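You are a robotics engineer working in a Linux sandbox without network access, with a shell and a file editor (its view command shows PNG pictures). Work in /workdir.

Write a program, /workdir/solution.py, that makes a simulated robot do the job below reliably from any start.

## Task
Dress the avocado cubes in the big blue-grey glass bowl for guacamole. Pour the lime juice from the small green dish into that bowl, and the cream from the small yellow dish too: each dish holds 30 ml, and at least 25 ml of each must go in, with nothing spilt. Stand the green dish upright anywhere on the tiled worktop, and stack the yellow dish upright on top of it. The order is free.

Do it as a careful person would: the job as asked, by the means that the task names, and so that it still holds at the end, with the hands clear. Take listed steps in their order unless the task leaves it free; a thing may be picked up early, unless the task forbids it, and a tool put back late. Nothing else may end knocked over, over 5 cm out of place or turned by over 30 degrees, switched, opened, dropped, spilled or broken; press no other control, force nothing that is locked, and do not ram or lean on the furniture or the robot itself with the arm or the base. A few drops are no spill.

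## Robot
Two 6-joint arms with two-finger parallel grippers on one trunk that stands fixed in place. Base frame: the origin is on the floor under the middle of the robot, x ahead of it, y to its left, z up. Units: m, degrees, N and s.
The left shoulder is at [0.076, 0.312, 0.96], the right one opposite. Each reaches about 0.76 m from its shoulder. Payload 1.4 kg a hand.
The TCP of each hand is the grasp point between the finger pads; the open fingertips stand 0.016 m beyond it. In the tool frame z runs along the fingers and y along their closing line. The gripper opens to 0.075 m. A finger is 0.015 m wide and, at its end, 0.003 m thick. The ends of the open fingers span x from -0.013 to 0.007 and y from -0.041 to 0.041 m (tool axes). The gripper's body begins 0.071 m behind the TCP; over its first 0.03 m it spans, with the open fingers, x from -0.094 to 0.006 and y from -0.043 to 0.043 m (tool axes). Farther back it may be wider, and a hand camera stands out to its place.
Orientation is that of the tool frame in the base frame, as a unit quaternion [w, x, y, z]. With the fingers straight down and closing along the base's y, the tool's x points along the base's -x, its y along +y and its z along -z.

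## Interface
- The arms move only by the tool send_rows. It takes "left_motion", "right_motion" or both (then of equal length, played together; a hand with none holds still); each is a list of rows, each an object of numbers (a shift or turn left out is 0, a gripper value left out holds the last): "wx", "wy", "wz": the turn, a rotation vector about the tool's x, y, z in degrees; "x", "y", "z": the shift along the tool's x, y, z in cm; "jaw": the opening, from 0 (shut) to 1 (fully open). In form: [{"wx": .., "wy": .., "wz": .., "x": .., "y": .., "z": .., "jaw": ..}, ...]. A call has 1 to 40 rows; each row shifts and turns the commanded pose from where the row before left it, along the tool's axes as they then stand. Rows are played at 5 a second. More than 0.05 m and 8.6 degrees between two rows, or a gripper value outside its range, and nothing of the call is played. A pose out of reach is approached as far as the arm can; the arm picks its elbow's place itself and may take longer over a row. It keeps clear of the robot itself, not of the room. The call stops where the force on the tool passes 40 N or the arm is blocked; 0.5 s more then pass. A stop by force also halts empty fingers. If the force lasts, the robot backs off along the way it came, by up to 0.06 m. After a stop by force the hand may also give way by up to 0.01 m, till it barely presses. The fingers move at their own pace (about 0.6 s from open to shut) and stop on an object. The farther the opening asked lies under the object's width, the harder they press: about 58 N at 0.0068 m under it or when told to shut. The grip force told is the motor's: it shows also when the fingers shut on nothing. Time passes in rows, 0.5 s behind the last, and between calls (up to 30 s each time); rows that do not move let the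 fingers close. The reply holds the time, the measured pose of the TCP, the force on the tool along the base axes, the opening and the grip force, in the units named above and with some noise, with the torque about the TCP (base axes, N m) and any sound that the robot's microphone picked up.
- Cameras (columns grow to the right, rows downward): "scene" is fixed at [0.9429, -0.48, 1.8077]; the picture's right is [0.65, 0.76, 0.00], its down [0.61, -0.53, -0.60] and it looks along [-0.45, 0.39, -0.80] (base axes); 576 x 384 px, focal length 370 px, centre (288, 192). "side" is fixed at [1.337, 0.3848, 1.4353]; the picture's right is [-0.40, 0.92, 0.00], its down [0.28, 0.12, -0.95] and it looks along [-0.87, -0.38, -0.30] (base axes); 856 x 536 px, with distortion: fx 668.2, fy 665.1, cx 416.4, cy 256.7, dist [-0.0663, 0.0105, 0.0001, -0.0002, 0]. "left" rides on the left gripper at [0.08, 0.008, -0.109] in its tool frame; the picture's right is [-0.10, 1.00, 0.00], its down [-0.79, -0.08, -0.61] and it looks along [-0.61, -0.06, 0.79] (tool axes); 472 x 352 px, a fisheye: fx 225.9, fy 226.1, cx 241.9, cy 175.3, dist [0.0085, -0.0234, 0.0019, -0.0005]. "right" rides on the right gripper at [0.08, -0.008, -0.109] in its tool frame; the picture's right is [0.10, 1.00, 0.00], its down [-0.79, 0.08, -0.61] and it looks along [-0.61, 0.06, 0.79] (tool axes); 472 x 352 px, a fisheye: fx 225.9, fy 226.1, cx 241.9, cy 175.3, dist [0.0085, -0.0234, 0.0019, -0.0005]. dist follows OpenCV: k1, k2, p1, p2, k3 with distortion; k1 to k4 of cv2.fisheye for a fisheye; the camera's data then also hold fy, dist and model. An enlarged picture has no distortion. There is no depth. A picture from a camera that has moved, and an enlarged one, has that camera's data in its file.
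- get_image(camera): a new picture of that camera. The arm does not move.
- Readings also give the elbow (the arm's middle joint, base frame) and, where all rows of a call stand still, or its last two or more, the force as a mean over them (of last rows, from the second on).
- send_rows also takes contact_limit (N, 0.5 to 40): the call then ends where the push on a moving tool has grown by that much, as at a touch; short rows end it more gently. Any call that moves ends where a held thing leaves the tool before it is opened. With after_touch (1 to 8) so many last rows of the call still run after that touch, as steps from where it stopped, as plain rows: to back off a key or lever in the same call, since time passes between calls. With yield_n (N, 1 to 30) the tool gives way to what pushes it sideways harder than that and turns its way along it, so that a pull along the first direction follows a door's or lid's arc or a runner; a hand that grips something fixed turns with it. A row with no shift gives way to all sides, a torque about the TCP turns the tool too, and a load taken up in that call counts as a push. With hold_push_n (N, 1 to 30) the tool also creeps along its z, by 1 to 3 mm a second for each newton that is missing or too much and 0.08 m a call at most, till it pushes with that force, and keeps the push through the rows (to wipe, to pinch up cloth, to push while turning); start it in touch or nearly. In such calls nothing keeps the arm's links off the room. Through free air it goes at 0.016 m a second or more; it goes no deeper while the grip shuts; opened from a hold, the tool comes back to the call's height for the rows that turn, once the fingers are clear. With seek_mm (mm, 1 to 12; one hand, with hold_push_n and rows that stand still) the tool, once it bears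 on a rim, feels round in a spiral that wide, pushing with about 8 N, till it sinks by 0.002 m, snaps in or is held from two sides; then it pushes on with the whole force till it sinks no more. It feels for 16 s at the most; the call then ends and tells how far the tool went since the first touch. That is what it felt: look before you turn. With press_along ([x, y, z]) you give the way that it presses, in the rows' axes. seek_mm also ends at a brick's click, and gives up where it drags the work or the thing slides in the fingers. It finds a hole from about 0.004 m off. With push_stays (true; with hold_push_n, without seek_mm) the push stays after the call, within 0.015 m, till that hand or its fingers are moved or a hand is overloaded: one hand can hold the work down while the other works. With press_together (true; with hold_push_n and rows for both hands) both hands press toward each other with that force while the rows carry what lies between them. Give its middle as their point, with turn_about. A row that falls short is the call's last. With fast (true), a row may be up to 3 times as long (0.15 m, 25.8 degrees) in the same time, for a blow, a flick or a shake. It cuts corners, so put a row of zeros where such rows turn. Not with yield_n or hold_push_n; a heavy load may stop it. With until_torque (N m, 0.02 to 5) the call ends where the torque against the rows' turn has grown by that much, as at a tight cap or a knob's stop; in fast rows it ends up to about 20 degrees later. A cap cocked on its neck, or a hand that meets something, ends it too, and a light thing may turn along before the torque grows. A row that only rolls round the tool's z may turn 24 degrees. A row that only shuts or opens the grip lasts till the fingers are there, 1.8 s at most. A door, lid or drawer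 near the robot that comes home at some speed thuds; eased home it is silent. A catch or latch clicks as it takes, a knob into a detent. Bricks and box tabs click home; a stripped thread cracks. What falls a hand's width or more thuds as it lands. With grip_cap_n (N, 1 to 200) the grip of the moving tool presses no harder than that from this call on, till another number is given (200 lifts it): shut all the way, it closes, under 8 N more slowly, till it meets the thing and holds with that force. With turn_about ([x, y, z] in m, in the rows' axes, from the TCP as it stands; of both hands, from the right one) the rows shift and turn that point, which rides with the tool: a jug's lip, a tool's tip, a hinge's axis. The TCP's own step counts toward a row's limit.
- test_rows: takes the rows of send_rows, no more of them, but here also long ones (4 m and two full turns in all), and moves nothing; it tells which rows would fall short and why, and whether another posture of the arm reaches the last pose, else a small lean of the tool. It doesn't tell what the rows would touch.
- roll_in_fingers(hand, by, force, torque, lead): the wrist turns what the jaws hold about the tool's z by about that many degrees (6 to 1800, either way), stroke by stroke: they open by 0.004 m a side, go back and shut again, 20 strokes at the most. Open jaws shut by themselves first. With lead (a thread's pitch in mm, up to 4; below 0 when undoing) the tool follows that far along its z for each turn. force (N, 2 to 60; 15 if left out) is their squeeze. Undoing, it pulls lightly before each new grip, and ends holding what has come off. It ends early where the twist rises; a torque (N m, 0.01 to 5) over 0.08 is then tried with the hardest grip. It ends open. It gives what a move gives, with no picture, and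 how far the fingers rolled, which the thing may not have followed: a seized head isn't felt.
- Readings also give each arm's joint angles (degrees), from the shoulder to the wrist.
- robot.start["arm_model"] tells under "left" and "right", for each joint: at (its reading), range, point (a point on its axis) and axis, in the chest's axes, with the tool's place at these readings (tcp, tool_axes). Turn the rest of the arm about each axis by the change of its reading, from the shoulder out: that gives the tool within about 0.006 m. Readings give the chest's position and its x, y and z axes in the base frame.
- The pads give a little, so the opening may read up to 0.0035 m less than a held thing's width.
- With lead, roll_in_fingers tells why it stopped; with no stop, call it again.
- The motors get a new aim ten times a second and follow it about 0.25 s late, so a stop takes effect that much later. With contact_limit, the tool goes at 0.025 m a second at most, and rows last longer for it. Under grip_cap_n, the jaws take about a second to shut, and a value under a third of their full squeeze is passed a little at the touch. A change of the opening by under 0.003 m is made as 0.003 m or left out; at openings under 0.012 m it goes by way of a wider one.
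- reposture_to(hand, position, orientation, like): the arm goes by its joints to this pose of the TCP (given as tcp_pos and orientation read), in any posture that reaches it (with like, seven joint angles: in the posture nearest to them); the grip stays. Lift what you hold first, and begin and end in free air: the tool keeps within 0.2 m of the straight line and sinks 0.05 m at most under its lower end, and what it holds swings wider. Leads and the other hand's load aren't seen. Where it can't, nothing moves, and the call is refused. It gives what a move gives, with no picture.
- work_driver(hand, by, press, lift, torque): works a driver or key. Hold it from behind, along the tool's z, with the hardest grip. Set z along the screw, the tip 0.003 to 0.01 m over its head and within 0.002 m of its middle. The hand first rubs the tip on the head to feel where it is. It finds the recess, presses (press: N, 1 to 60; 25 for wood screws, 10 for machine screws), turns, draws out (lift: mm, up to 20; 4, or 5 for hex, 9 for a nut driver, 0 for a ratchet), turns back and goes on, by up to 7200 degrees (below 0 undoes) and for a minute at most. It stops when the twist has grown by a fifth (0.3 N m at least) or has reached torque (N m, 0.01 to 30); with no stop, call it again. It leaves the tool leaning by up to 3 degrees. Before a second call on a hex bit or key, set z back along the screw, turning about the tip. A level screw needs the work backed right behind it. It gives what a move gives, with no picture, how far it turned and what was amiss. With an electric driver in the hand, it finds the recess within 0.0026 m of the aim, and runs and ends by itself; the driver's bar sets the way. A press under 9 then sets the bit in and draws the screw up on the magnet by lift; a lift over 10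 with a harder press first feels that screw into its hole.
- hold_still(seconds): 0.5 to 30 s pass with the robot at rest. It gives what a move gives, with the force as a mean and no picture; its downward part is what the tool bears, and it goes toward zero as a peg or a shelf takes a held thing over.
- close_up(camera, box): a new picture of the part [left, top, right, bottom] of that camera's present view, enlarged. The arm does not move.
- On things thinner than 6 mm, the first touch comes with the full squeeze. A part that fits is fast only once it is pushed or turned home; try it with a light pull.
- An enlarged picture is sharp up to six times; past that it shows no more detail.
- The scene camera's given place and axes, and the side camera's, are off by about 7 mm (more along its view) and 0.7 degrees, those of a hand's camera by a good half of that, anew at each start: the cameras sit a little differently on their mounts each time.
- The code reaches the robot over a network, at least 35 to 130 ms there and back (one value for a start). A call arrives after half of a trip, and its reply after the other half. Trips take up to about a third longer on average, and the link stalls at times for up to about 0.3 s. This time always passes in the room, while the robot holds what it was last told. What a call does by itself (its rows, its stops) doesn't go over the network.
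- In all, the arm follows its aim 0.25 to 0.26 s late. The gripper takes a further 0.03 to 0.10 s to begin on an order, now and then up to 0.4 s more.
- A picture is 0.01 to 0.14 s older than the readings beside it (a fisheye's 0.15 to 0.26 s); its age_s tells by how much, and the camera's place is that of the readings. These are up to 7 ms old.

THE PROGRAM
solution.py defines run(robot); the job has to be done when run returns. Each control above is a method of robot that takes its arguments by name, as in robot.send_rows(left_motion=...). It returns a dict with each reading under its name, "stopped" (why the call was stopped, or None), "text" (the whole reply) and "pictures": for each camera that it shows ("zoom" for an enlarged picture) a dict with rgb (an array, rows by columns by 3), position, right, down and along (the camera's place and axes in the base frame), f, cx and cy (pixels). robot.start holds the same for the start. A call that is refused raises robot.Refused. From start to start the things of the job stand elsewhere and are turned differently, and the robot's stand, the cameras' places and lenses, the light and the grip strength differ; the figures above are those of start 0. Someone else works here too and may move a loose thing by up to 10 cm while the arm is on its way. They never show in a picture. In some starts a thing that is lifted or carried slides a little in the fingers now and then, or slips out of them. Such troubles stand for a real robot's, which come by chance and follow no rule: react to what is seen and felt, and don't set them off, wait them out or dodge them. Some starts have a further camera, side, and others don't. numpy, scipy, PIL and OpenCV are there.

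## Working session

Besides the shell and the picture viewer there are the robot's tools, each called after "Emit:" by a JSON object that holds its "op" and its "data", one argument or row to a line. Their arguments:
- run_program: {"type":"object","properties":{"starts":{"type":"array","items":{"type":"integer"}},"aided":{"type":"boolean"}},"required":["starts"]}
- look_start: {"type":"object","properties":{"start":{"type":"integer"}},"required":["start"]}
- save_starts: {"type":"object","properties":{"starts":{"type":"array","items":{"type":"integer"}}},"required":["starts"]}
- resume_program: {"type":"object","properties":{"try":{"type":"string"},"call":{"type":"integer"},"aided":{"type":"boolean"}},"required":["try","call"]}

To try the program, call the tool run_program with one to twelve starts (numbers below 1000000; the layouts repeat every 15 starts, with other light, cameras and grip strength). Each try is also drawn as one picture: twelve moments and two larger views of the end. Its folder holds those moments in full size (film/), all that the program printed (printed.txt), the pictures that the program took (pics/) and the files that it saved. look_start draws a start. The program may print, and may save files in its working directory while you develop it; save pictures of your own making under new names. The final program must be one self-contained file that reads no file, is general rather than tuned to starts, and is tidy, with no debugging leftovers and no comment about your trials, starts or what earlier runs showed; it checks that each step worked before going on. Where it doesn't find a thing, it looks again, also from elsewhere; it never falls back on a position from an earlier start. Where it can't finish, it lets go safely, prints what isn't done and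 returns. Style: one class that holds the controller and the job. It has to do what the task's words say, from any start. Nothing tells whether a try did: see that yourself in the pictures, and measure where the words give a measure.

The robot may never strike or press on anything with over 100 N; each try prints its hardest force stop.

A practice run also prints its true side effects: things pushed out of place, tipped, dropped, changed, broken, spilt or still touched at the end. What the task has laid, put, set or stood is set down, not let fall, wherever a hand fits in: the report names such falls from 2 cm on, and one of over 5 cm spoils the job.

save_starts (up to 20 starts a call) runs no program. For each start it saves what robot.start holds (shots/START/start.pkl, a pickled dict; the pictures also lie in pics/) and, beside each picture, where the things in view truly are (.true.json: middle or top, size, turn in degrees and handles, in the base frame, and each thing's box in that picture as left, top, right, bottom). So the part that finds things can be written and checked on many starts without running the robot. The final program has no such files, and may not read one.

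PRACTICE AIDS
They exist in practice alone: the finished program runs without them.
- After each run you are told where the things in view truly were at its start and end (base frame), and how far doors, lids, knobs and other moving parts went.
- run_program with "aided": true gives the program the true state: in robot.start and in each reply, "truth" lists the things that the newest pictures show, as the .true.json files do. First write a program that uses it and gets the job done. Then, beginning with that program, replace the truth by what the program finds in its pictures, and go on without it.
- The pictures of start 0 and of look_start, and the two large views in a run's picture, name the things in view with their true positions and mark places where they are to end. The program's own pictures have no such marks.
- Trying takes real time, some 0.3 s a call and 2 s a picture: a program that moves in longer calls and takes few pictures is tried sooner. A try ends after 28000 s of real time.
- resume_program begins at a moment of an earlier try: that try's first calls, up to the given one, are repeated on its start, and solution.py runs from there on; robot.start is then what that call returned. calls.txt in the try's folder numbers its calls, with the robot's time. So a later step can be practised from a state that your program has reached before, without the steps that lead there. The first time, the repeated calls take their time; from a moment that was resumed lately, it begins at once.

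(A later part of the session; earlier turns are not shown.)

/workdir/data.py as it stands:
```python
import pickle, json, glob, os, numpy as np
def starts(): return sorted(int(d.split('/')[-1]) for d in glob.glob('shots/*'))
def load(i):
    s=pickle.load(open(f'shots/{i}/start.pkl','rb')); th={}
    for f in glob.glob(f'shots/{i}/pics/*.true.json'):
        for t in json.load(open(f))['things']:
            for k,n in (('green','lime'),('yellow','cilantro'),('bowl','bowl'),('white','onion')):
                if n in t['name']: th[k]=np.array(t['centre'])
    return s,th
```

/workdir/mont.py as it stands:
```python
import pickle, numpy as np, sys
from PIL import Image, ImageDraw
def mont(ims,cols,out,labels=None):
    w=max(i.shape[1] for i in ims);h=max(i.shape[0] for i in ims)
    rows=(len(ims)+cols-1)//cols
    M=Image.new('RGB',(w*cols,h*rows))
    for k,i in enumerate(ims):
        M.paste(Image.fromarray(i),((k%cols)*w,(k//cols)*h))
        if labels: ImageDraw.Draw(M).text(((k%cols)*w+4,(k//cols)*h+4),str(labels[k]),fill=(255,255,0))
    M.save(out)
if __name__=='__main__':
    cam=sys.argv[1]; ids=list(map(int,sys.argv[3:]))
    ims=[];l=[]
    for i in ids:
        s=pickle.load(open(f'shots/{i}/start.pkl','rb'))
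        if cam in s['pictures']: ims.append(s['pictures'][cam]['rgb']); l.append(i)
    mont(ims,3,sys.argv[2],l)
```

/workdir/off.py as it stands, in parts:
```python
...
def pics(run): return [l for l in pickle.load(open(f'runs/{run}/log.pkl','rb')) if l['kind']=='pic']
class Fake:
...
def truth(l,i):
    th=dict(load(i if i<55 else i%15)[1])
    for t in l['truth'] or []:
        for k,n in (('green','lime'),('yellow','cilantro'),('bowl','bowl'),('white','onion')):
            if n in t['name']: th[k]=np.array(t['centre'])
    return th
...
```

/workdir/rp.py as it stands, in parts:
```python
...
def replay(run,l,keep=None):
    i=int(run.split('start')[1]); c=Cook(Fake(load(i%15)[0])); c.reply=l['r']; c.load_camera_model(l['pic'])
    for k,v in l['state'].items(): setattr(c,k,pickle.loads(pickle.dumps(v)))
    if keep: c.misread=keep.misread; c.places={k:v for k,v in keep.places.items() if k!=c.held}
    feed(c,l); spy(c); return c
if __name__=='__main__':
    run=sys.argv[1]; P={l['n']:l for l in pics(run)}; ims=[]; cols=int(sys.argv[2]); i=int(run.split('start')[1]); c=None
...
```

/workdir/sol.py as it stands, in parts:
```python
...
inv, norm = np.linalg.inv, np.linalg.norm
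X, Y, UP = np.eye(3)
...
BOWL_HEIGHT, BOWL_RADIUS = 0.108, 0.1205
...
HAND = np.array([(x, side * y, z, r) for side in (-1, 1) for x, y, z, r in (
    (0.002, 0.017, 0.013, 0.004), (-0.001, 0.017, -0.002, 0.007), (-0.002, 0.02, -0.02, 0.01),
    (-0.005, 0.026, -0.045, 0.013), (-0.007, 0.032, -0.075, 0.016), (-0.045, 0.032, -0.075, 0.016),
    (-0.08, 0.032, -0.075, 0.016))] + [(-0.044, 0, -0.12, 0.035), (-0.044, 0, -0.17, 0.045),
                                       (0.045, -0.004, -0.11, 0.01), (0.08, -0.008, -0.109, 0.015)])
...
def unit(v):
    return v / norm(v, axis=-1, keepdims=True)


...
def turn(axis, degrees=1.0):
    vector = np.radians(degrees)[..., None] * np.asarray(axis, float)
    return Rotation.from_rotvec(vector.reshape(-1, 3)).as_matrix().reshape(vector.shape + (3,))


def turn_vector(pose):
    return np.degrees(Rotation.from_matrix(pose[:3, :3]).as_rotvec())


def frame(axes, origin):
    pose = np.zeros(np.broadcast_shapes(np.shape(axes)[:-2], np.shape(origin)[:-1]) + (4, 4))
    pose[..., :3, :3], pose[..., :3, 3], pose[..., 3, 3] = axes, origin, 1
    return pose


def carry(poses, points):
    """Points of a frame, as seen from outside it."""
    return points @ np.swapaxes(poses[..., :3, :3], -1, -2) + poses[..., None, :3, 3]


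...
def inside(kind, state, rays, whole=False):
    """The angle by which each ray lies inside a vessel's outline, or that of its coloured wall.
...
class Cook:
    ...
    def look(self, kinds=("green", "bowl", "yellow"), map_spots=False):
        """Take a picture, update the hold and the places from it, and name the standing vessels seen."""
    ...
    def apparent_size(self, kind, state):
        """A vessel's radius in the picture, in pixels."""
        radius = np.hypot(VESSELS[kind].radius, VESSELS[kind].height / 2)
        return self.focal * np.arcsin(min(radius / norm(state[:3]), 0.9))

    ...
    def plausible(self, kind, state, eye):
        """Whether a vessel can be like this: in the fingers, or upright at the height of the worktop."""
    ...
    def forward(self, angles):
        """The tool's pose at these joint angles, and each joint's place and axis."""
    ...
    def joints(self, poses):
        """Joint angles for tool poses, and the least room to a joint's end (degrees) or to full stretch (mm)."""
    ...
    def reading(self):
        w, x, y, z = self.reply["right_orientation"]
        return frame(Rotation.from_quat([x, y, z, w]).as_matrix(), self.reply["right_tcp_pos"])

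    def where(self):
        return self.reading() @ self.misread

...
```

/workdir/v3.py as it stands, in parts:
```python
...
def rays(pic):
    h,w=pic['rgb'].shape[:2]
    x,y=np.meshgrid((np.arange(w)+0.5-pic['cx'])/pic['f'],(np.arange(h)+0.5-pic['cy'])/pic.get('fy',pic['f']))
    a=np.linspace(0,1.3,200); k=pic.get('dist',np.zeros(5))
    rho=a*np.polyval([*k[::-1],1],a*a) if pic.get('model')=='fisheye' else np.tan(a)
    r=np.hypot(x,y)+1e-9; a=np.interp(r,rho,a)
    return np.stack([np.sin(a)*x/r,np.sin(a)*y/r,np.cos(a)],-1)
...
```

```bash
cd /workdir && python3 sm.py 018; grep -n "stopped" runs/018_*/trace.txt | cut -c6-150; cat > mm.py <<'E'
# margins of perception over runs
import sys,glob,pickle,numpy as np,collections
M=collections.defaultdict(list)
for d in sorted(sum([glob.glob('runs/'+a+'*') for a in sys.argv[1:]],[])):
    for l in pickle.load(open(d+'/log.pkl','rb')):
        if l['kind']=='pic' and 'after' in l:
            t=l['tag']
            if t=='survey':
                for k in ('green','yellow','bowl','white'): M[t,k].append((l['after']['match'].get(k,0),d[5:],l['n']))
            if t=='pour' and abs(l['r']['right_joint angles'][-1])<70: M[t,'bowl'].append((l['after']['match'].get('bowl',0),d[5:],l['n']))
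            if t.startswith('stack'): M['stack','green'].append((l['after']['match'].get('green',0),d[5:],l['n']))
for k,v in M.items(): v.sort(); print(k,len(v),'med %.2f'%v[len(v)//2][0],['%.2f %s#%d'%x for x in v[:6]])
E
python3 mm.py 015 016 018
```

```text
018_start75 | pour t106@[  4  -6 120], g lean 55>50, down z0.933 t1, MOVED:y#73[5 1 1], pour t106@[-26 -24 122], y lean 55>47, down z0.979 t0, END [-1  1 46] at [ 0.582 -0.248] 
018_start76 | pour t108@[-20  11 119], g lean 55>48, down z0.934 t1, pour t111@[ -4  -8 125], y lean 55>49, down z0.979 t0, END [ 3 -1 46] at [ 0.548 -0.227] 
018_start77 | pour t104@[ -8 -24 127], g lean 54>39, down z0.933 t1, STOP#71 ght hand): the held thing left the tool;, down z0.933 t0, pour t103@[ -1 -25 129], y lean 56>47, down z0.979 t0, END [ 0 -1 46] at [ 0.597 -0.227] | BIG b#96:144/0.91 b#99:46/0.83
018_start78 | pour t109@[  7 -20 130], g lean 55>55, down z0.935 t3, pour t108@[-22   9 123], y lean 55>55, down z0.981 t3, END [ 0 -1 46] at [ 0.566 -0.354] | BIG b#14:26/0.92 b#17:25/0.92 b#21:28/0.93 b#38:30/0.90 b#70:28/0.90
018_start79 | MOVED:g#20[-7  4  1], pour t98@[-38 -41 127], g lean 55>43, down z0.934 t1, MOVED:y#68[-6  7  1], pour t103@[-25 -23 129], y lean 55>48, down z0.979 t0, END [-2 -2 46] at [ 0.568 -0.204] | BIG b#7:31/0.92 b#36:26/0.89 b#52:25/0.92 b#55:25/0.92 b#102:26/0.92
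018_start80 | pour t108@[ -6 -15 111], g lean 56>56, down z0.935 t3, MOVED:y#65[6 1 2], pour t109@[-22 -22 115], y lean 56>56, down z0.980 t2, END [ 2  0 46] at [ 0.586 -0.25 ] 
018_start81 | pour t109@[  6  -4 113], g lean 56>56, down z0.935 t3, pour t109@[ -6  20 102], y lean 58>58, down z0.980 t2, END [ 2  1 46] at [ 0.56 -0.4 ] 
018_start82 | pour t109@[-11 -17 123], g lean 55>55, down z0.935 t3, pour t110@[  5 -16 124], y lean 57>57, down z0.979 t1, END [ 1  1 46] at [ 0.595 -0.456] | BIG b#22:28/0.83 b#83:28/0.71
018_start83 | pour t111@[  4  -6 118], g lean 53>53, down z0.934 t2, pour t105@[  3  -7 114], y lean 54>53, down z0.979 t1, END [ 1  2 46] at [ 0.603 -0.25 ] | BIG y#7:28/0.93 y#50:25/0.95 y#53:26/0.94
018_start85 | pour t105@[-19 -26 109], g lean 54>48, down z0.934 t1, MOVED:y#71[4 1 1], pour t109@[-1 -3 99], y lean 54>54, down z0.980 t2, END [ 4 -1 46] at [ 0.559 -0.24 ] 
018_start86 | pour t103@[  0 -10 105], g lean 56>50, down z0.934 t1, pour t110@[-23 -31 109], y lean 55>55, down z0.979 t0, END [ 5 -1 46] at [ 0.554 -0.243] 
018_start89 | pour t107@[19 -3 92], g lean 54>54, down z0.934 t1, pour t108@[ -4 -17 106], y lean 50>43, down z0.980 t1, END [ 4 -2 46] at [ 0.612 -0.223] 
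018_start77/trace.txt:60:#71 t123.1 pick/rise/line n8 at [ 0.631 -0.375  0.999] err [ 10.  -1. -10.] w 0.0 y [0.626, -0.342, 0.933] t0 stopped in
('survey', 'green') 84 med 0.95 ['0.93 018_start77#7', '0.93 018_start77#77', '0.93 015_start7#55', '0.93 016_start61#7', '0.93 015_start7#52', '0.94 015_start14#79']
('survey', 'yellow') 84 med 0.95 ['0.81 015_start6#7', '0.82 018_start81#7', '0.87 015_start7#7', '0.87 018_start80#52', '0.88 018_start82#7', '0.88 018_start80#7']
('survey', 'bowl') 84 med 0.90 ['0.88 018_start85#7', '0.88 018_start81#97', '0.88 018_start76#7', '0.88 015_start6#49', '0.89 016_start61#101', '0.89 018_start89#48']
('survey', 'white') 84 med 0.83 ['0.00 015_start7#100', '0.74 018_start82#98', '0.77 016_start64#109', '0.78 015_start14#28', '0.78 016_start64#53', '0.78 016_start64#7']
('pour', 'bowl') 44 med 0.89 ['0.83 018_start77#99', '0.85 015_start3#28', '0.85 018_start78#24', '0.86 015_start12#28', '0.86 015_start9#71', '0.86 018_start89#68']
('stack', 'green') 48 med 0.95 ['0.92 015_start3#96', '0.93 015_start3#92', '0.93 018_start89#83', '0.93 016_start61#90', '0.93 015_start3#88', '0.93 015_start14#133']
```

```bash
cd /workdir && grep -n "pour" runs/018_start77/trace.txt | tail -14 | cut -c1-220; sed -n 3,28p runs/018_start89/trace.txt | cut -c1-220; python3 rp.py 018_start77 2 96 99
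```

```text
86:#99   LOOK pour/level b[27. 38.  0.] 0.83 mis [-1.  -2.2  1.1] [-9.  4. -1.] HOLD [16.3 37.9  8.5] lean 55.8 roll 2.4 e[3. 3. 6.]
87:   PLAN pour room 17 [  43.   26.  113.  -65.  114. -101.] tilt 104 [-0.019 -0.033  0.122] cost 3.1
88:#100 t172.2 pour/travel n10 at [ 0.575 -0.057  1.104] err [-3. -2.  1.] w 0.008 y [0.544, -0.03, 1.083] t1  
89:#102   LOOK pour/level b[7. 2. 0.] 0.90 mis [-0.6 -1.2  0.6] [-5.  2. -0.] HOLD [16.1 37.8  8.3] lean 55.5 roll 2.8 e[ 3. -2.  0.]
90:   PLAN pour room 18 [  40.   22.  118.  -66.  112. -100.] tilt 104 [-0.002 -0.023  0.122] cost 2.0
91:#103 t176.4 pour/travel n5 at [ 0.572 -0.08   1.107] err [-2. -1.  5.] w 0.008 y [0.542, -0.05, 1.091] t2  
92:#105   LOOK pour/level b[6. 1. 0.] 0.89 mis [-0.6 -1.   0.6] [-5.  2. -1.] HOLD [16.3 38.1  8.8] lean 56.1 roll 2.9 e[ 2. -2. -0.]
93:   PLAN pour room 18 [  40.   21.  119.  -66.  112. -100.] tilt 104 [-0.002 -0.023  0.122] cost 2.0
94:#106 t179.6 pour/line n2 at [ 0.573 -0.08   1.095] err [-0.  0. -7.] w 0.008 y [0.544, -0.05, 1.078] t2  
95:#107 t180.6 pour/settle n2 at [ 0.574 -0.081  1.098] err [ 0. -0. -5.] w 0.008 y [0.544, -0.05, 1.081] t2  
96:#108 t186.8 pour n28 at [ 0.524 -0.043  1.131] err [ 0. -3. 11.] w 0.008 y [0.542, -0.059, 1.1] t103  
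97:#109 t187.8 pour/settle n2 at [ 0.524 -0.04   1.124] err [ 0. -1.  4.] w 0.008 y [0.542, -0.057, 1.094] t103  
98:#112   LOOK pour/level mis [-0.6 -1.   0.6] [-5.  2. -1.] HOLD [16.  37.9  8.5] lean 55.9 roll 2.6 e[ 5.  4. -3.]
99:#113 t200.9 pour n28 at [ 0.573 -0.079  1.1  ] err [ 0.  2. -2.] w 0.0072 y [0.546, -0.046, 1.082] t7  
#5 t6.8 survey/travel n3 at [ 0.369 -0.302  1.14 ] err [-1. -2.  0.] w 0.0751  
#7   LOOK survey/level g[ -6. -10.   0.] 0.96 b[-2. -4.  0.] 0.89 y[ -8. -11.   0.] 0.93 w[ 0.659 -0.486  0.933] 0.83 mis [ 0.5  4.3 -0.6] [17. -2.  1.] 
   PLAN plan_grasp [-1.0, -40.0, 54.5, 0.842] 0.0s
#8 t14.0 pick/travel n12 at [ 0.544 -0.247  1.005] err [ 0.  1. -4.] w 0.0326  
#10   LOOK pick/level g[-14.  -1.   0.] 0.94 y[-16.  -0.   0.] 0.95 mis [ 2.9  2.9 -4.1] [ 16. -12.   3.] 
   PLAN plan_grasp [-1.0, -40.0, 54.5, 0.929] 0.0s
#11 t18.6 pick/home_in/line n6 at [ 0.552 -0.255  0.988] err [-1. -1.  9.] w 0.0326  
#12 t19.8 pick/home_in/settle n2 at [ 0.552 -0.254  0.979] err [-1.  0.  0.] w 0.0326  
#14   LOOK pick/home_in/level g[-11.  -1.   0.] 0.96 y[-13.  -2.   0.] 0.95 mis [ 2.7  2.4 -3.9] [ 14. -11.   4.] 
#15 t23.9 pick/home_in/line n6 at [ 0.566 -0.262  0.948] err [ 1.  1. -1.] w 0.0326  
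#17   LOOK pick/home_in/level g[-10.  -0.   0.] 0.94 y[-12.   1.   0.] 0.94 mis [ 2.2  1.7 -3.2] [14. -9.  6.] 
#18 t27.7 pick/grip n5 at [ 0.569 -0.261  0.949] err [2. 1. 0.] w 0.0086  
#19 t29.9 pick/rise/line n8 at [ 0.549 -0.263  0.991] err [  2.  -0. -18.] w 0.0083 g [0.581, -0.234, 0.971] t5  
#21   LOOK pick/level y[-13.  -2.   0.] 0.95 mis [ 2.9  2.1 -4.2] [ 16. -12.   6.] HOLD [16.1 37.6  7.8] lean 54.0 roll 4.5 e[-13.  -1.  -1.]
   PLAN pour room 7 [  48.   35.   88.  -37.  155. -111.] tilt 110 [-0.011 -0.028  0.122] cost 0.4
#22 t36.7 pour/travel n19 at [ 0.552 -0.099  1.103] err [-1. -4.  2.] w 0.0083 g [0.534, -0.062, 1.092] t6  
#24   LOOK pour/level b[9. 2. 0.] 0.88 mis [ 1.7  2.9 -2.3] [17. -7.  4.] HOLD [16.4 37.8  8.4] lean 54.8 roll 4.9 e[-8. -0. -1.]
   PLAN pour room 14 [  40.   24.  118.  -70.  111. -104.] tilt 110 [-0.002 -0.023  0.122] cost 0.9
#25 t40.8 pour/line n4 at [ 0.576 -0.081  1.106] err [-1. -1.  5.] w 0.0083 g [0.553, -0.049, 1.092] t5  
#26 t47.2 pour n28 at [ 0.525 -0.039  1.122] err [-1. -2.  5.] w 0.0083 g [0.562, -0.034, 1.057] t107  
#29   LOOK pour/level mis [ 1.7  2.9 -2.3] [17. -7.  4.] HOLD [16.1 37.7  7.2] lean 53.7 roll 4.6 e[-14. -19.  34.]
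#30 t60.8 pour n28 at [ 0.577 -0.081  1.102] err [-1. -1.  1.] w 0.0083 g [0.553, -0.049, 1.088] t4  
   PLAN plan_spot [[0.6, -0.225, 0.933], -25] 0.4s
#31 t65.8 stand_on_worktop/travel n18 at [ 0.556 -0.264  1.021] err [-1. -0.  4.] w 0.0083 g [0.579, -0.227, 1.004] t0  
#33   LOOK stand_on_worktop/level y[-12.  -2.   0.] 0.97 mis [ 2.2  3.3 -2.9] [19. -9.  4.] HOLD [16.3 37.6  7.9] lean 54.1 roll 4.5 e[-12.  -2.  -1.]
#34 t70.9 stand_on_worktop/line n9 at [ 0.585 -0.261  0.972] err [-1.  1.  5.] w 0.0083 g [0.611, -0.223, 0.958] t1  
96 pour b[-105.   98.    0.] a[2.9 2.1] r122 0.91 | y a[-0.1  0.6] r2 0.97 | mis [-2.2 -1.1  2.9] [-7.  9. -2.]
99 pour b[27. 38.  0.] a[4.2 2.4] r33 0.83 | y a[ 0.5 -0.2] r2 0.94 | mis [-1.  -2.2  1.1] [-9.  4. -1.]
```

View /workdir/view/a.png

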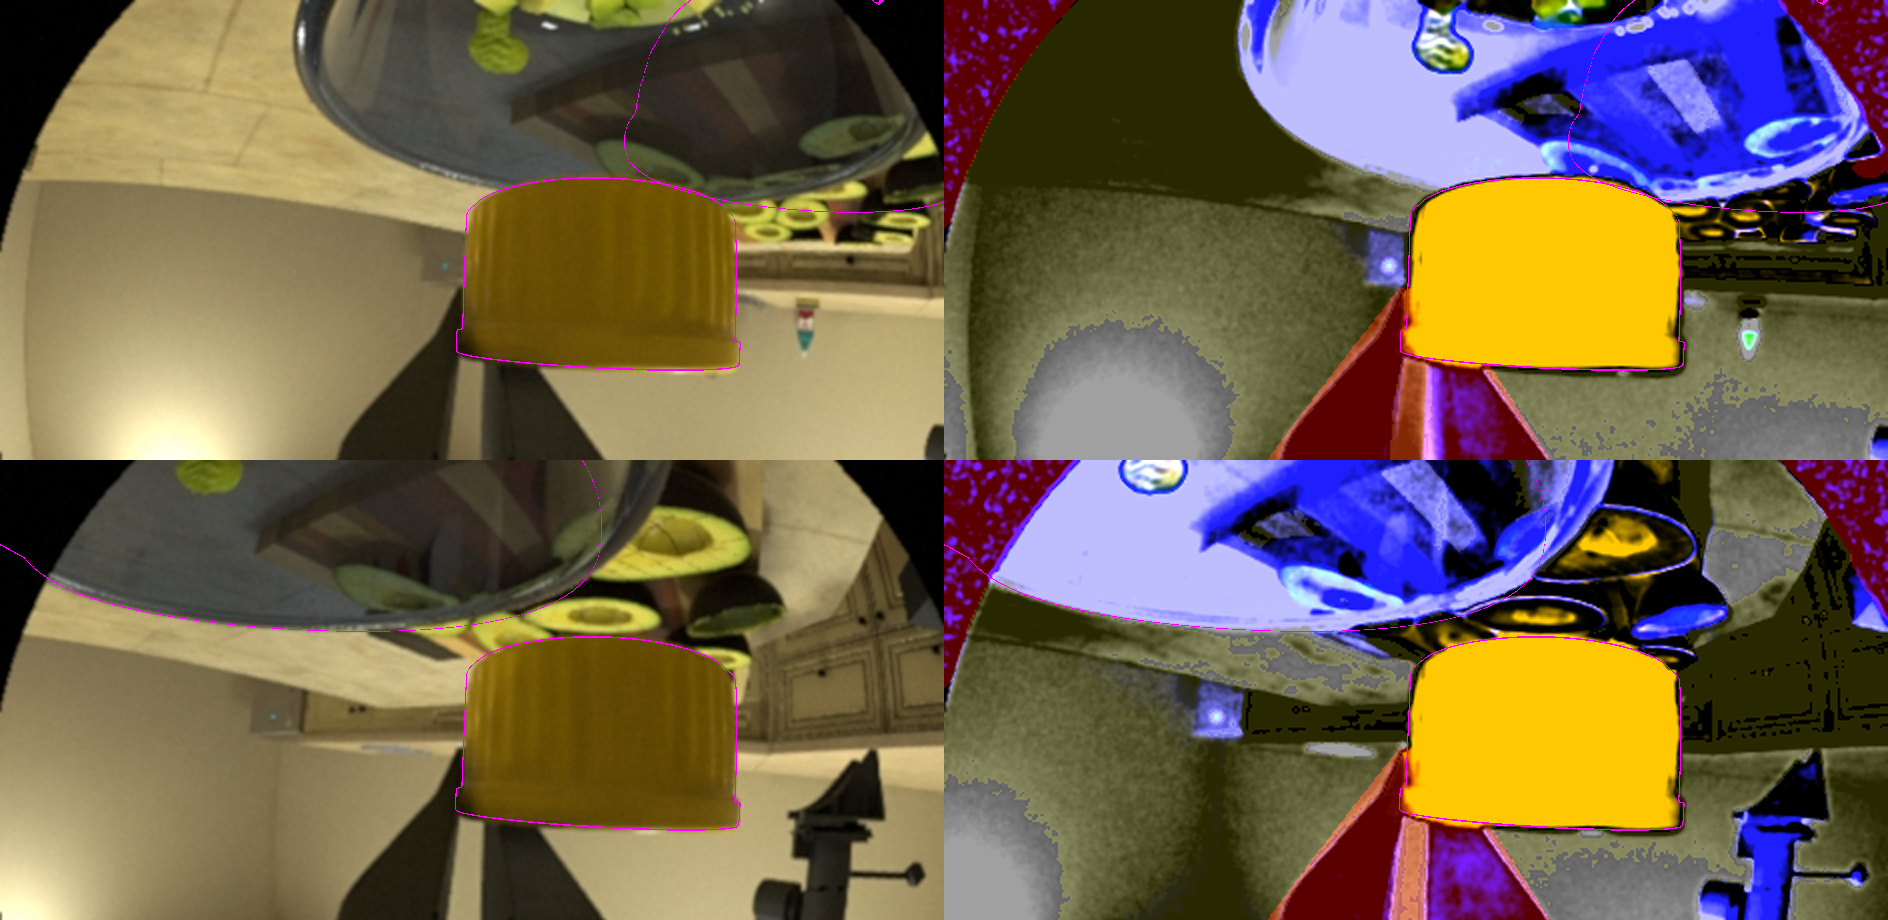

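```bash
cd /workdir && nproc && cat > pe.py <<'E'
from off import *
import glob,sys
rows=[]
for d in sorted(sum([glob.glob('runs/'+a+'*') for a in sys.argv[1:]],[])):
    i=int(d.split('start')[1]); P=pics(d[5:]); c=Cook(Fake(load(i%15)[0]))
    for a,b in zip(P,P[1:]):
        if not(a['tag']=='pour'==b['tag'] and 'after' in b and abs(b['r']['right_joint angles'][-1]-a['r']['right_joint angles'][-1])>60): continue
        k=b['state']['held']; c.reply=a['r']; Ra=c.reading(); c.reply=b['r']; Rb=c.reading(); M=a['after']['misread']; ta,tb=truth(a,i),truth(b,i)
        if not any(('lime' if k=='green' else 'cilantro') in t['name'] for t in b['truth']): continue
        e0=(Ra@M@a['after']['hold'])[:3,3]-ta[k]; e0[2]=0; H=b['after']['hold']
        wa,wb=[carry(R,c.wrist[None])[0] for R in (Ra,Rb)]; W=Ra@M@inv(Ra); dw=carry(W,wa[None])[0]-wa
        world=frame(W[:3,:3],wb+dw-W[:3,:3]@wb)@Rb
        dq=c.joints(Ra@M)[0]-c.joints(Ra)[0]; jo=c.forward(c.joints(Rb)[0]+dq)[0]
        E=[(p@H)[:3,3]-tb[k]-e0 for p in (Rb@M,world,Rb,jo)]
        c.hold=H; true=Rb@M; true[:3,3]-=E[0]+e0
        pts=carry(true,HAND[:,:3]); out=abs(norm(pts[:,:2]-tb['bowl'][:2],axis=1)-BOWL_RADIUS); gap=(np.hypot(out,pts[:,2]-1.018)-HAND[:,3]).min()
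        rows.append(E); 
        if norm(E[0])>0.016 or gap<0.03: print(d[5:],k[0],*[(e*1000).round() for e in E],'gap %.0f'%(gap*1000))
R=np.array(rows)*1000; print(len(R),'mean',R.mean(0).round(1),'rms',np.sqrt((R**2).mean(0)).round(1),'max',abs(R).max(0).round(),sep='\n')
E
python3 pe.py 013 015 016 017 018
```

```text
2
013_start10 g [ -1. -10.  21.] [-3.  3.  1.] [-2.  6.  4.] [-10.  -4.  -1.] gap 8
013_start10 y [  0. -12.  23.] [-7.  0.  3.] [-6.  1. 14.] [-14. -14.   2.] gap -1
013_start11 g [-2. -8. 11.] [-2.  0.  0.] [-1.  1.  4.] [-4. -3.  1.] gap 21
013_start11 y [-1. -8. 11.] [-3. -0. -1.] [-2.  2.  5.] [-7. -5. -2.] gap 16
013_start13 g [-4. -7.  6.] [-1.  0. -3.] [ 0. -0.  6.] [-1. -0.  2.] gap 24
013_start13 y [-5. -7.  7.] [-3.  1. -4.] [-1.  0.  7.] [-3. -1.  0.] gap 21
013_start3 y [ 18. -10.  -1.] [ 5.  5. 10.] [10.  2. -5.] [-3.  3.  9.] gap 25
013_start4 g [ 5. -2.  5.] [ 4. -2.  4.] [ 4. -2.  7.] [ 2. -2.  5.] gap 27
013_start5 g [  1. -11.  14.] [-2. -2.  3.] [-3. -2. 15.] [-4. -4.  5.] gap 15
013_start5 y [  4. -12.  12.] [-1. -3.  1.] [ 0. -2. 14.] [-5. -6.  3.] gap 29
013_start7 y [ 7.  4. -2.] [3. 6. 1.] [4. 6. 0.] [3. 6. 1.] gap 30
013_start9 g [-0. -2.  1.] [ 0. -3.  3.] [ 0. -3.  3.] [ 1. -3.  3.] gap 27
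015_start12 g [-5. -0.  2.] [-6.  0.  1.] [-6.  0.  1.] [-8. -1.  0.] gap 24
015_start12 y [-2. -4.  2.] [-5. -2. -2.] [-4. -2.  1.] [-8. -5. -3.] gap 27
015_start14 g [-18.  12.  25.] [-9. -1.  6.] [-11.  -2.  28.] [-14.  -6.  10.] gap 5
015_start14 y [-14. -16.  21.] [-12.   2.  -1.] [-11.   3.  12.] [-15.  -1.   3.] gap 8
015_start3 y [17. -2. -2.] [8. 5. 3.] [10.  4. -4.] [1. 3. 3.] gap 39
015_start6 g [ -1. -14.   9.] [ 2. -3. -5.] [ 3. -3.  7.] [ 1. -4. -1.] gap 19
015_start6 y [-14.  -3.  11.] [-9. -9.  1.] [-8. -8.  8.] [-11.  -9.   2.] gap 15
015_start7 y [-5. -1.  0.] [-4. -4.  4.] [-3. -4.  3.] [-1. -3.  5.] gap 27
017_start60 g [ -4. -12.   5.] [-6. -8.  1.] [-7. -9.  9.] [-9. -7.  3.] gap 26
017_start60 y [-3. -9.  4.] [-6. -6. -1.] [-6. -6.  9.] [-8. -4.  3.] gap 29
017_start62 y [ 6.  3. -5.] [ 7. -1.  1.] [ 7. -0.  0.] [6. 5. 2.] gap 24
017_start68 g [-13.  -8.   9.] [-11.  -1.   2.] [-11.  -1.   6.] [-12.  -2.   4.] gap 25
017_start68 y [-7. -9.  6.] [-10.  -2.  -2.] [-9. -2.  5.] [-12.  -6.  -1.] gap 27
017_start69 g [ 0. -0.  1.] [-0. -1.  2.] [-0. -1.  3.] [-0. -1.  2.] gap 27
017_start69 y [-1.  4.  2.] [-1.  2.  4.] [-0.  2.  3.] [0. 3. 4.] gap 28
017_start73 y [-6. -6.  8.] [-4.  1. -2.] [-2.  1.  7.] [-4. -0.  2.] gap 21
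018_start75 g [ -2. -13.   3.] [ -5. -10.  -1.] [ -5. -11.   9.] [-8. -8.  3.] gap 28
018_start76 g [4. 3. 3.] [4. 2. 2.] [4. 2. 4.] [3. 1. 3.] gap 22
018_start76 y [ 3. -4.  0.] [ 3. -2. -0.] [ 4. -2.  1.] [ 5. -1. -1.] gap 22
018_start78 y [16.  1. -4.] [7. 5. 5.] [ 7.  5. -2.] [7. 5. 3.] gap 27
018_start80 g [  1. -11.  11.] [ 2. -2.  0.] [ 3. -2.  8.] [ 2. -3.  2.] gap 16
018_start80 y [  1. -10.   9.] [ 0. -2. -3.] [ 2. -1.  7.] [-1. -5. -1.] gap 21
018_start81 g [ -1. -12.   9.] [ 3. -1. -4.] [ 4. -1.  7.] [ 3. -2.  0.] gap 17
018_start81 y [-11.  -4.  14.] [-6. -9.  5.] [-6. -9. 11.] [-8. -9.  6.] gap 11
018_start82 g [-6. -5. -1.] [-6. -6.  1.] [-6. -7.  3.] [-6. -6.  1.] gap 27
018_start83 g [ -5. -13.   8.] [-6. -7.  2.] [-6. -8.  6.] [-5. -8.  1.] gap 18
018_start83 y [ -4. -12.   9.] [-7. -4. -0.] [-6. -4.  7.] [-8. -7.  0.] gap 25
018_start85 g [-1. -7. 14.] [-1.  3.  2.] [-0.  4.  3.] [-6. -2.  1.] gap 16
018_start85 y [  1. -14.  21.] [-6. -1.  2.] [-6. -1. 14.] [-13. -13.   1.] gap -1
018_start86 g [-1. -8. 17.] [-5.  2.  4.] [-5.  2. 11.] [-7. -5.  2.] gap 12
018_start86 y [-3. -3. 13.] [-3.  3.  3.] [-1.  5.  4.] [-5. -0.  3.] gap 13
018_start89 g [ -6. -19.  34.] [-14.   1.  10.] [-14.  -3.  24.] [-18. -11.   9.] gap -4
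018_start89 y [-16. -17.  16.] [-13.   1.  -1.] [-11.   1.  12.] [-15.  -2.   3.] gap 20
72
mean
[[-0.9 -4.6  4.9]
 [-2.3 -1.7  0.7]
 [-1.8 -1.6  4.7]
 [-4.1 -3.1  1.6]]
rms
[[6.7 7.8 9.7]
 [5.8 4.2 3.6]
 [5.9 4.3 7.5]
 [7.3 5.1 3.5]]
max
[[18. 19. 34.]
 [14. 12. 14.]
 [14. 13. 28.]
 [18. 14. 11.]]
```

```bash
cd /workdir && cat > cand.py <<'E'
from rp import *
import glob,multiprocessing as mp
def one(d):
    run=d[5:]; i=int(run.split('start')[1]); out=[]
    for l in pics(run):
        if 'calib' in l['tag']: continue
        c=replay(run,l); th=truth(l,i); fc=c.fit_colour; eye=(c.where()@c.mount)[:3,3]; cnt={}
        def f(kind,state,rays,tint,weights):
            s,m=fc(kind,state,rays,tint,weights); cnt[kind]=cnt.get(kind,-1)+1
            if m>0.55 and c.plausible(kind,s,eye) and kind!=c.held and kind in l['state']['places'] or m>0.55 and kind!=c.held and kind in th and c.plausible(kind,s,eye):
                size=c.apparent_size(kind,s); dep=inside(kind,s,rays)*c.focal; cov=dep>0; col=tint>0.5; w=weights**2; ms=[]
                for k in (1.1,1.4,1.8):
                    near=rays@unit(s[:3])>np.cos(min((k*size+4.5)/c.focal,3)); ms.append((w*(cov&col))[near].sum()/max((w*(cov|col))[near].sum(),1))
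                band=(dep<-3)&(dep>-3-0.15*size); ring=(w*col)[band].sum()/max(w[band].sum(),1)
                ref=th.get(kind)
                if ref is not None: out.append((run,l['n'],l['tag'],kind,cnt[kind],norm(eye+s[:3]-ref),norm(s[:3]),m,*ms,ring,(w*(cov&col)).sum()))
            return s,m
        c.fit_colour=f
        try: c.look()
        except Setback: pass
    return out
if __name__=='__main__':
    ds=sorted(sum([glob.glob('runs/'+a+'*') for a in sys.argv[1:]],[]))
    with mp.Pool() as p: pickle.dump(sum(p.map(one,ds,1),[]),open('cand.pkl','wb'))
E
OMP_NUM_THREADS=1 OPENBLAS_NUM_THREADS=1 timeout 570 python3 cand.py 015 016 017 018; ls -la cand.pkl
```

```text
-rw-r--r-- 1 agent agent 429990 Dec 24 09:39 cand.pkl
```

```bash
cd /workdir && cat > pe2.py <<'E'
from off import *
import glob,sys,collections
R=collections.defaultdict(list)
for d in sorted(sum([glob.glob('runs/'+a+'*') for a in sys.argv[1:]],[])):
    i=int(d.split('start')[1]); P=[p for p in pics(d[5:]) if 'after' in p and p['after']['places']]; c=Cook(Fake(load(i%15)[0]))
    for a,b in zip(P,P[1:]):
        c.reply=a['r']; Ra=c.reading(); c.reply=b['r']; Rb=c.reading()
        if norm((Ra-Rb)[:3,3])<0.08: continue
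        Ma,Mb=a['after']['misread'],b['after']['misread']; got=turn_vector(Rb@Mb@inv(Rb)); w=turn_vector(Ra@Ma@inv(Ra)); pan=b['r']['right_joint angles'][0]-a['r']['right_joint angles'][0]
        R[b['tag'][:5]].append([(x-got)[:2] for x in (turn_vector(Rb@Ma@inv(Rb)),w,turn(UP,pan)@w,turn(UP,pan/2)@w,0*w)])
for k,v in R.items(): v=np.array(v); print(k,len(v),np.sqrt((v**2).sum(2).mean(0)).round(2),norm(v,axis=2).max(0).round(1))
E
python3 pe2.py 013 015 016 018
python3 - <<'E'
import pickle,numpy as np,collections
C=pickle.load(open('/workdir/cand.pkl','rb'))
for kind in ('bowl','green','yellow'):
    c=[x for x in C if x[3]==kind]; bad=[x for x in c if x[5]>0.045+0.08*x[6]]; good=[x for x in c if x[5]<=0.045+0.08*x[6]]
    print(kind,len(good),len(bad))
    g=np.array([x[7:12] for x in good]); print(' good pct',np.percentile(g,[0.5,2,10,50,90,98,99.5],axis=0).round(2).T.tolist())
    for x in sorted(bad,key=lambda x:-x[7])[:14]: 
        o=[y for y in good if y[:2]==x[:2]]; o=max(o,key=lambda y:y[7]) if o else None
        print('  ',x[0],x[1],x[2][:8],x[4],np.round(x[5:],2).tolist(),'|',o and np.round(o[7:],2).tolist())
E
```

```text
pick 66 [1.28 0.89 0.86 0.83 2.82] [4.7 1.9 2.1 1.9 6.5]
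pour 62 [1.72 2.15 2.02 2.03 2.18] [6.7 6.3 8.7 7.4 4.6]
stand 28 [0.78 1.65 1.16 1.38 2.6 ] [2.  4.  3.4 3.7 4.9]
surve 88 [3.   2.37 1.62 1.85 3.11] [8.6 7.1 4.6 4.9 6.3]
stack 31 [1.26 1.37 1.21 1.21 2.48] [2.7 3.3 2.5 2.9 4.6]
bowl 1006 30
 good pct [[0.56, 0.62, 0.76, 0.88, 0.93, 0.96, 0.97], [0.74, 0.79, 0.85, 0.91, 0.94, 0.96, 0.97], [0.65, 0.77, 0.83, 0.89, 0.94, 0.96, 0.97], [0.63, 0.74, 0.82, 0.89, 0.94, 0.96, 0.96], [0.0, 0.0, 0.0, 0.01, 0.08, 0.29, 0.63]]
   018_start77 96 pour 2 [0.17, 0.34, 0.91, 0.81, 0.7, 0.58, 0.67, 10773.0] | [0.91, 0.91, 0.91, 0.9, 0.06, 22447.0]
   018_start79 74 pour 2 [0.1, 0.29, 0.9, 0.79, 0.67, 0.55, 0.78, 14346.0] | [0.91, 0.92, 0.91, 0.85, 0.08, 23336.0]
   018_start77 31 pour 2 [0.11, 0.28, 0.88, 0.75, 0.63, 0.5, 0.79, 11499.0] | [0.89, 0.89, 0.89, 0.89, 0.05, 21794.0]
   018_start77 102 pour 2 [0.15, 0.31, 0.88, 0.77, 0.66, 0.52, 0.65, 10697.0] | [0.9, 0.9, 0.9, 0.89, 0.05, 23994.0]
   018_start77 105 pour 2 [0.08, 0.15, 0.88, 0.8, 0.8, 0.79, 0.1, 21120.0] | [0.89, 0.9, 0.9, 0.89, 0.05, 21254.0]
   018_start79 26 pour 2 [0.09, 0.28, 0.86, 0.73, 0.61, 0.54, 0.66, 12125.0] | [0.9, 0.9, 0.89, 0.88, 0.02, 19768.0]
   018_start89 29 pour 2 [0.09, 0.27, 0.86, 0.47, 0.38, 0.37, 0.88, 9891.0] | None
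   018_start83 24 pour 2 [0.07, 0.23, 0.85, 0.74, 0.6, 0.56, 0.81, 13293.0] | [0.9, 0.9, 0.89, 0.88, 0.1, 20812.0]
   018_start80 71 pour 2 [0.13, 0.24, 0.85, 0.69, 0.55, 0.4, 0.64, 7229.0] | [0.89, 0.89, 0.88, 0.87, 0.09, 18907.0]
   018_start78 76 pour 1 [0.1, 0.18, 0.84, 0.84, 0.78, 0.77, 0.17, 20242.0] | [0.82, 0.82, 0.8, 0.79, 0.11, 21881.0]
   018_start76 31 pour 3 [0.09, 0.27, 0.84, 0.72, 0.61, 0.59, 0.63, 16502.0] | [0.91, 0.89, 0.89, 0.89, 0.01, 25706.0]
   018_start85 77 pour 2 [0.11, 0.3, 0.83, 0.73, 0.6, 0.47, 0.67, 9207.0] | [0.87, 0.87, 0.86, 0.85, 0.09, 18702.0]
   018_start77 99 pour 1 [0.07, 0.23, 0.83, 0.83, 0.82, 0.8, 0.28, 16855.0] | None
   017_start68 97 pour 2 [0.16, 0.34, 0.83, 0.73, 0.65, 0.51, 0.55, 9060.0] | [0.89, 0.9, 0.89, 0.86, 0.04, 19875.0]
green 666 1
 good pct [[0.62, 0.73, 0.93, 0.95, 0.97, 0.97, 0.98], [0.82, 0.9, 0.93, 0.95, 0.97, 0.97, 0.98], [0.82, 0.9, 0.93, 0.95, 0.97, 0.97, 0.98], [0.82, 0.9, 0.93, 0.95, 0.97, 0.97, 0.98], [0.0, 0.0, 0.0, 0.0, 0.0, 0.0, 0.02]]
   015_start3 60 pick 1 [0.08, 0.21, 0.87, 0.87, 0.87, 0.87, 0.02, 3167.0] | [0.91, 0.93, 0.93, 0.93, 0.0, 3270.0]
yellow 752 3
 good pct [[0.66, 0.72, 0.93, 0.96, 0.98, 0.99, 0.99], [0.81, 0.84, 0.94, 0.96, 0.98, 0.99, 0.99], [0.81, 0.84, 0.94, 0.96, 0.98, 0.99, 0.99], [0.81, 0.84, 0.94, 0.96, 0.98, 0.99, 0.99], [0.0, 0.0, 0.0, 0.0, 0.0, 0.02, 0.04]]
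   017_start69 81 pick/hom 2 [0.65, 0.67, 0.73, 0.73, 0.73, 0.73, 0.06, 276.0] | [0.96, 0.96, 0.96, 0.96, 0.0, 12152.0]
   015_start6 30 pour 0 [0.13, 0.33, 0.61, 0.72, 0.72, 0.72, 0.02, 538.0] | [0.94, 0.94, 0.94, 0.94, 0.0, 606.0]
   018_start81 33 pour 0 [0.14, 0.31, 0.6, 0.69, 0.69, 0.69, 0.03, 615.0] | [0.96, 0.96, 0.96, 0.96, 0.0, 718.0]
```

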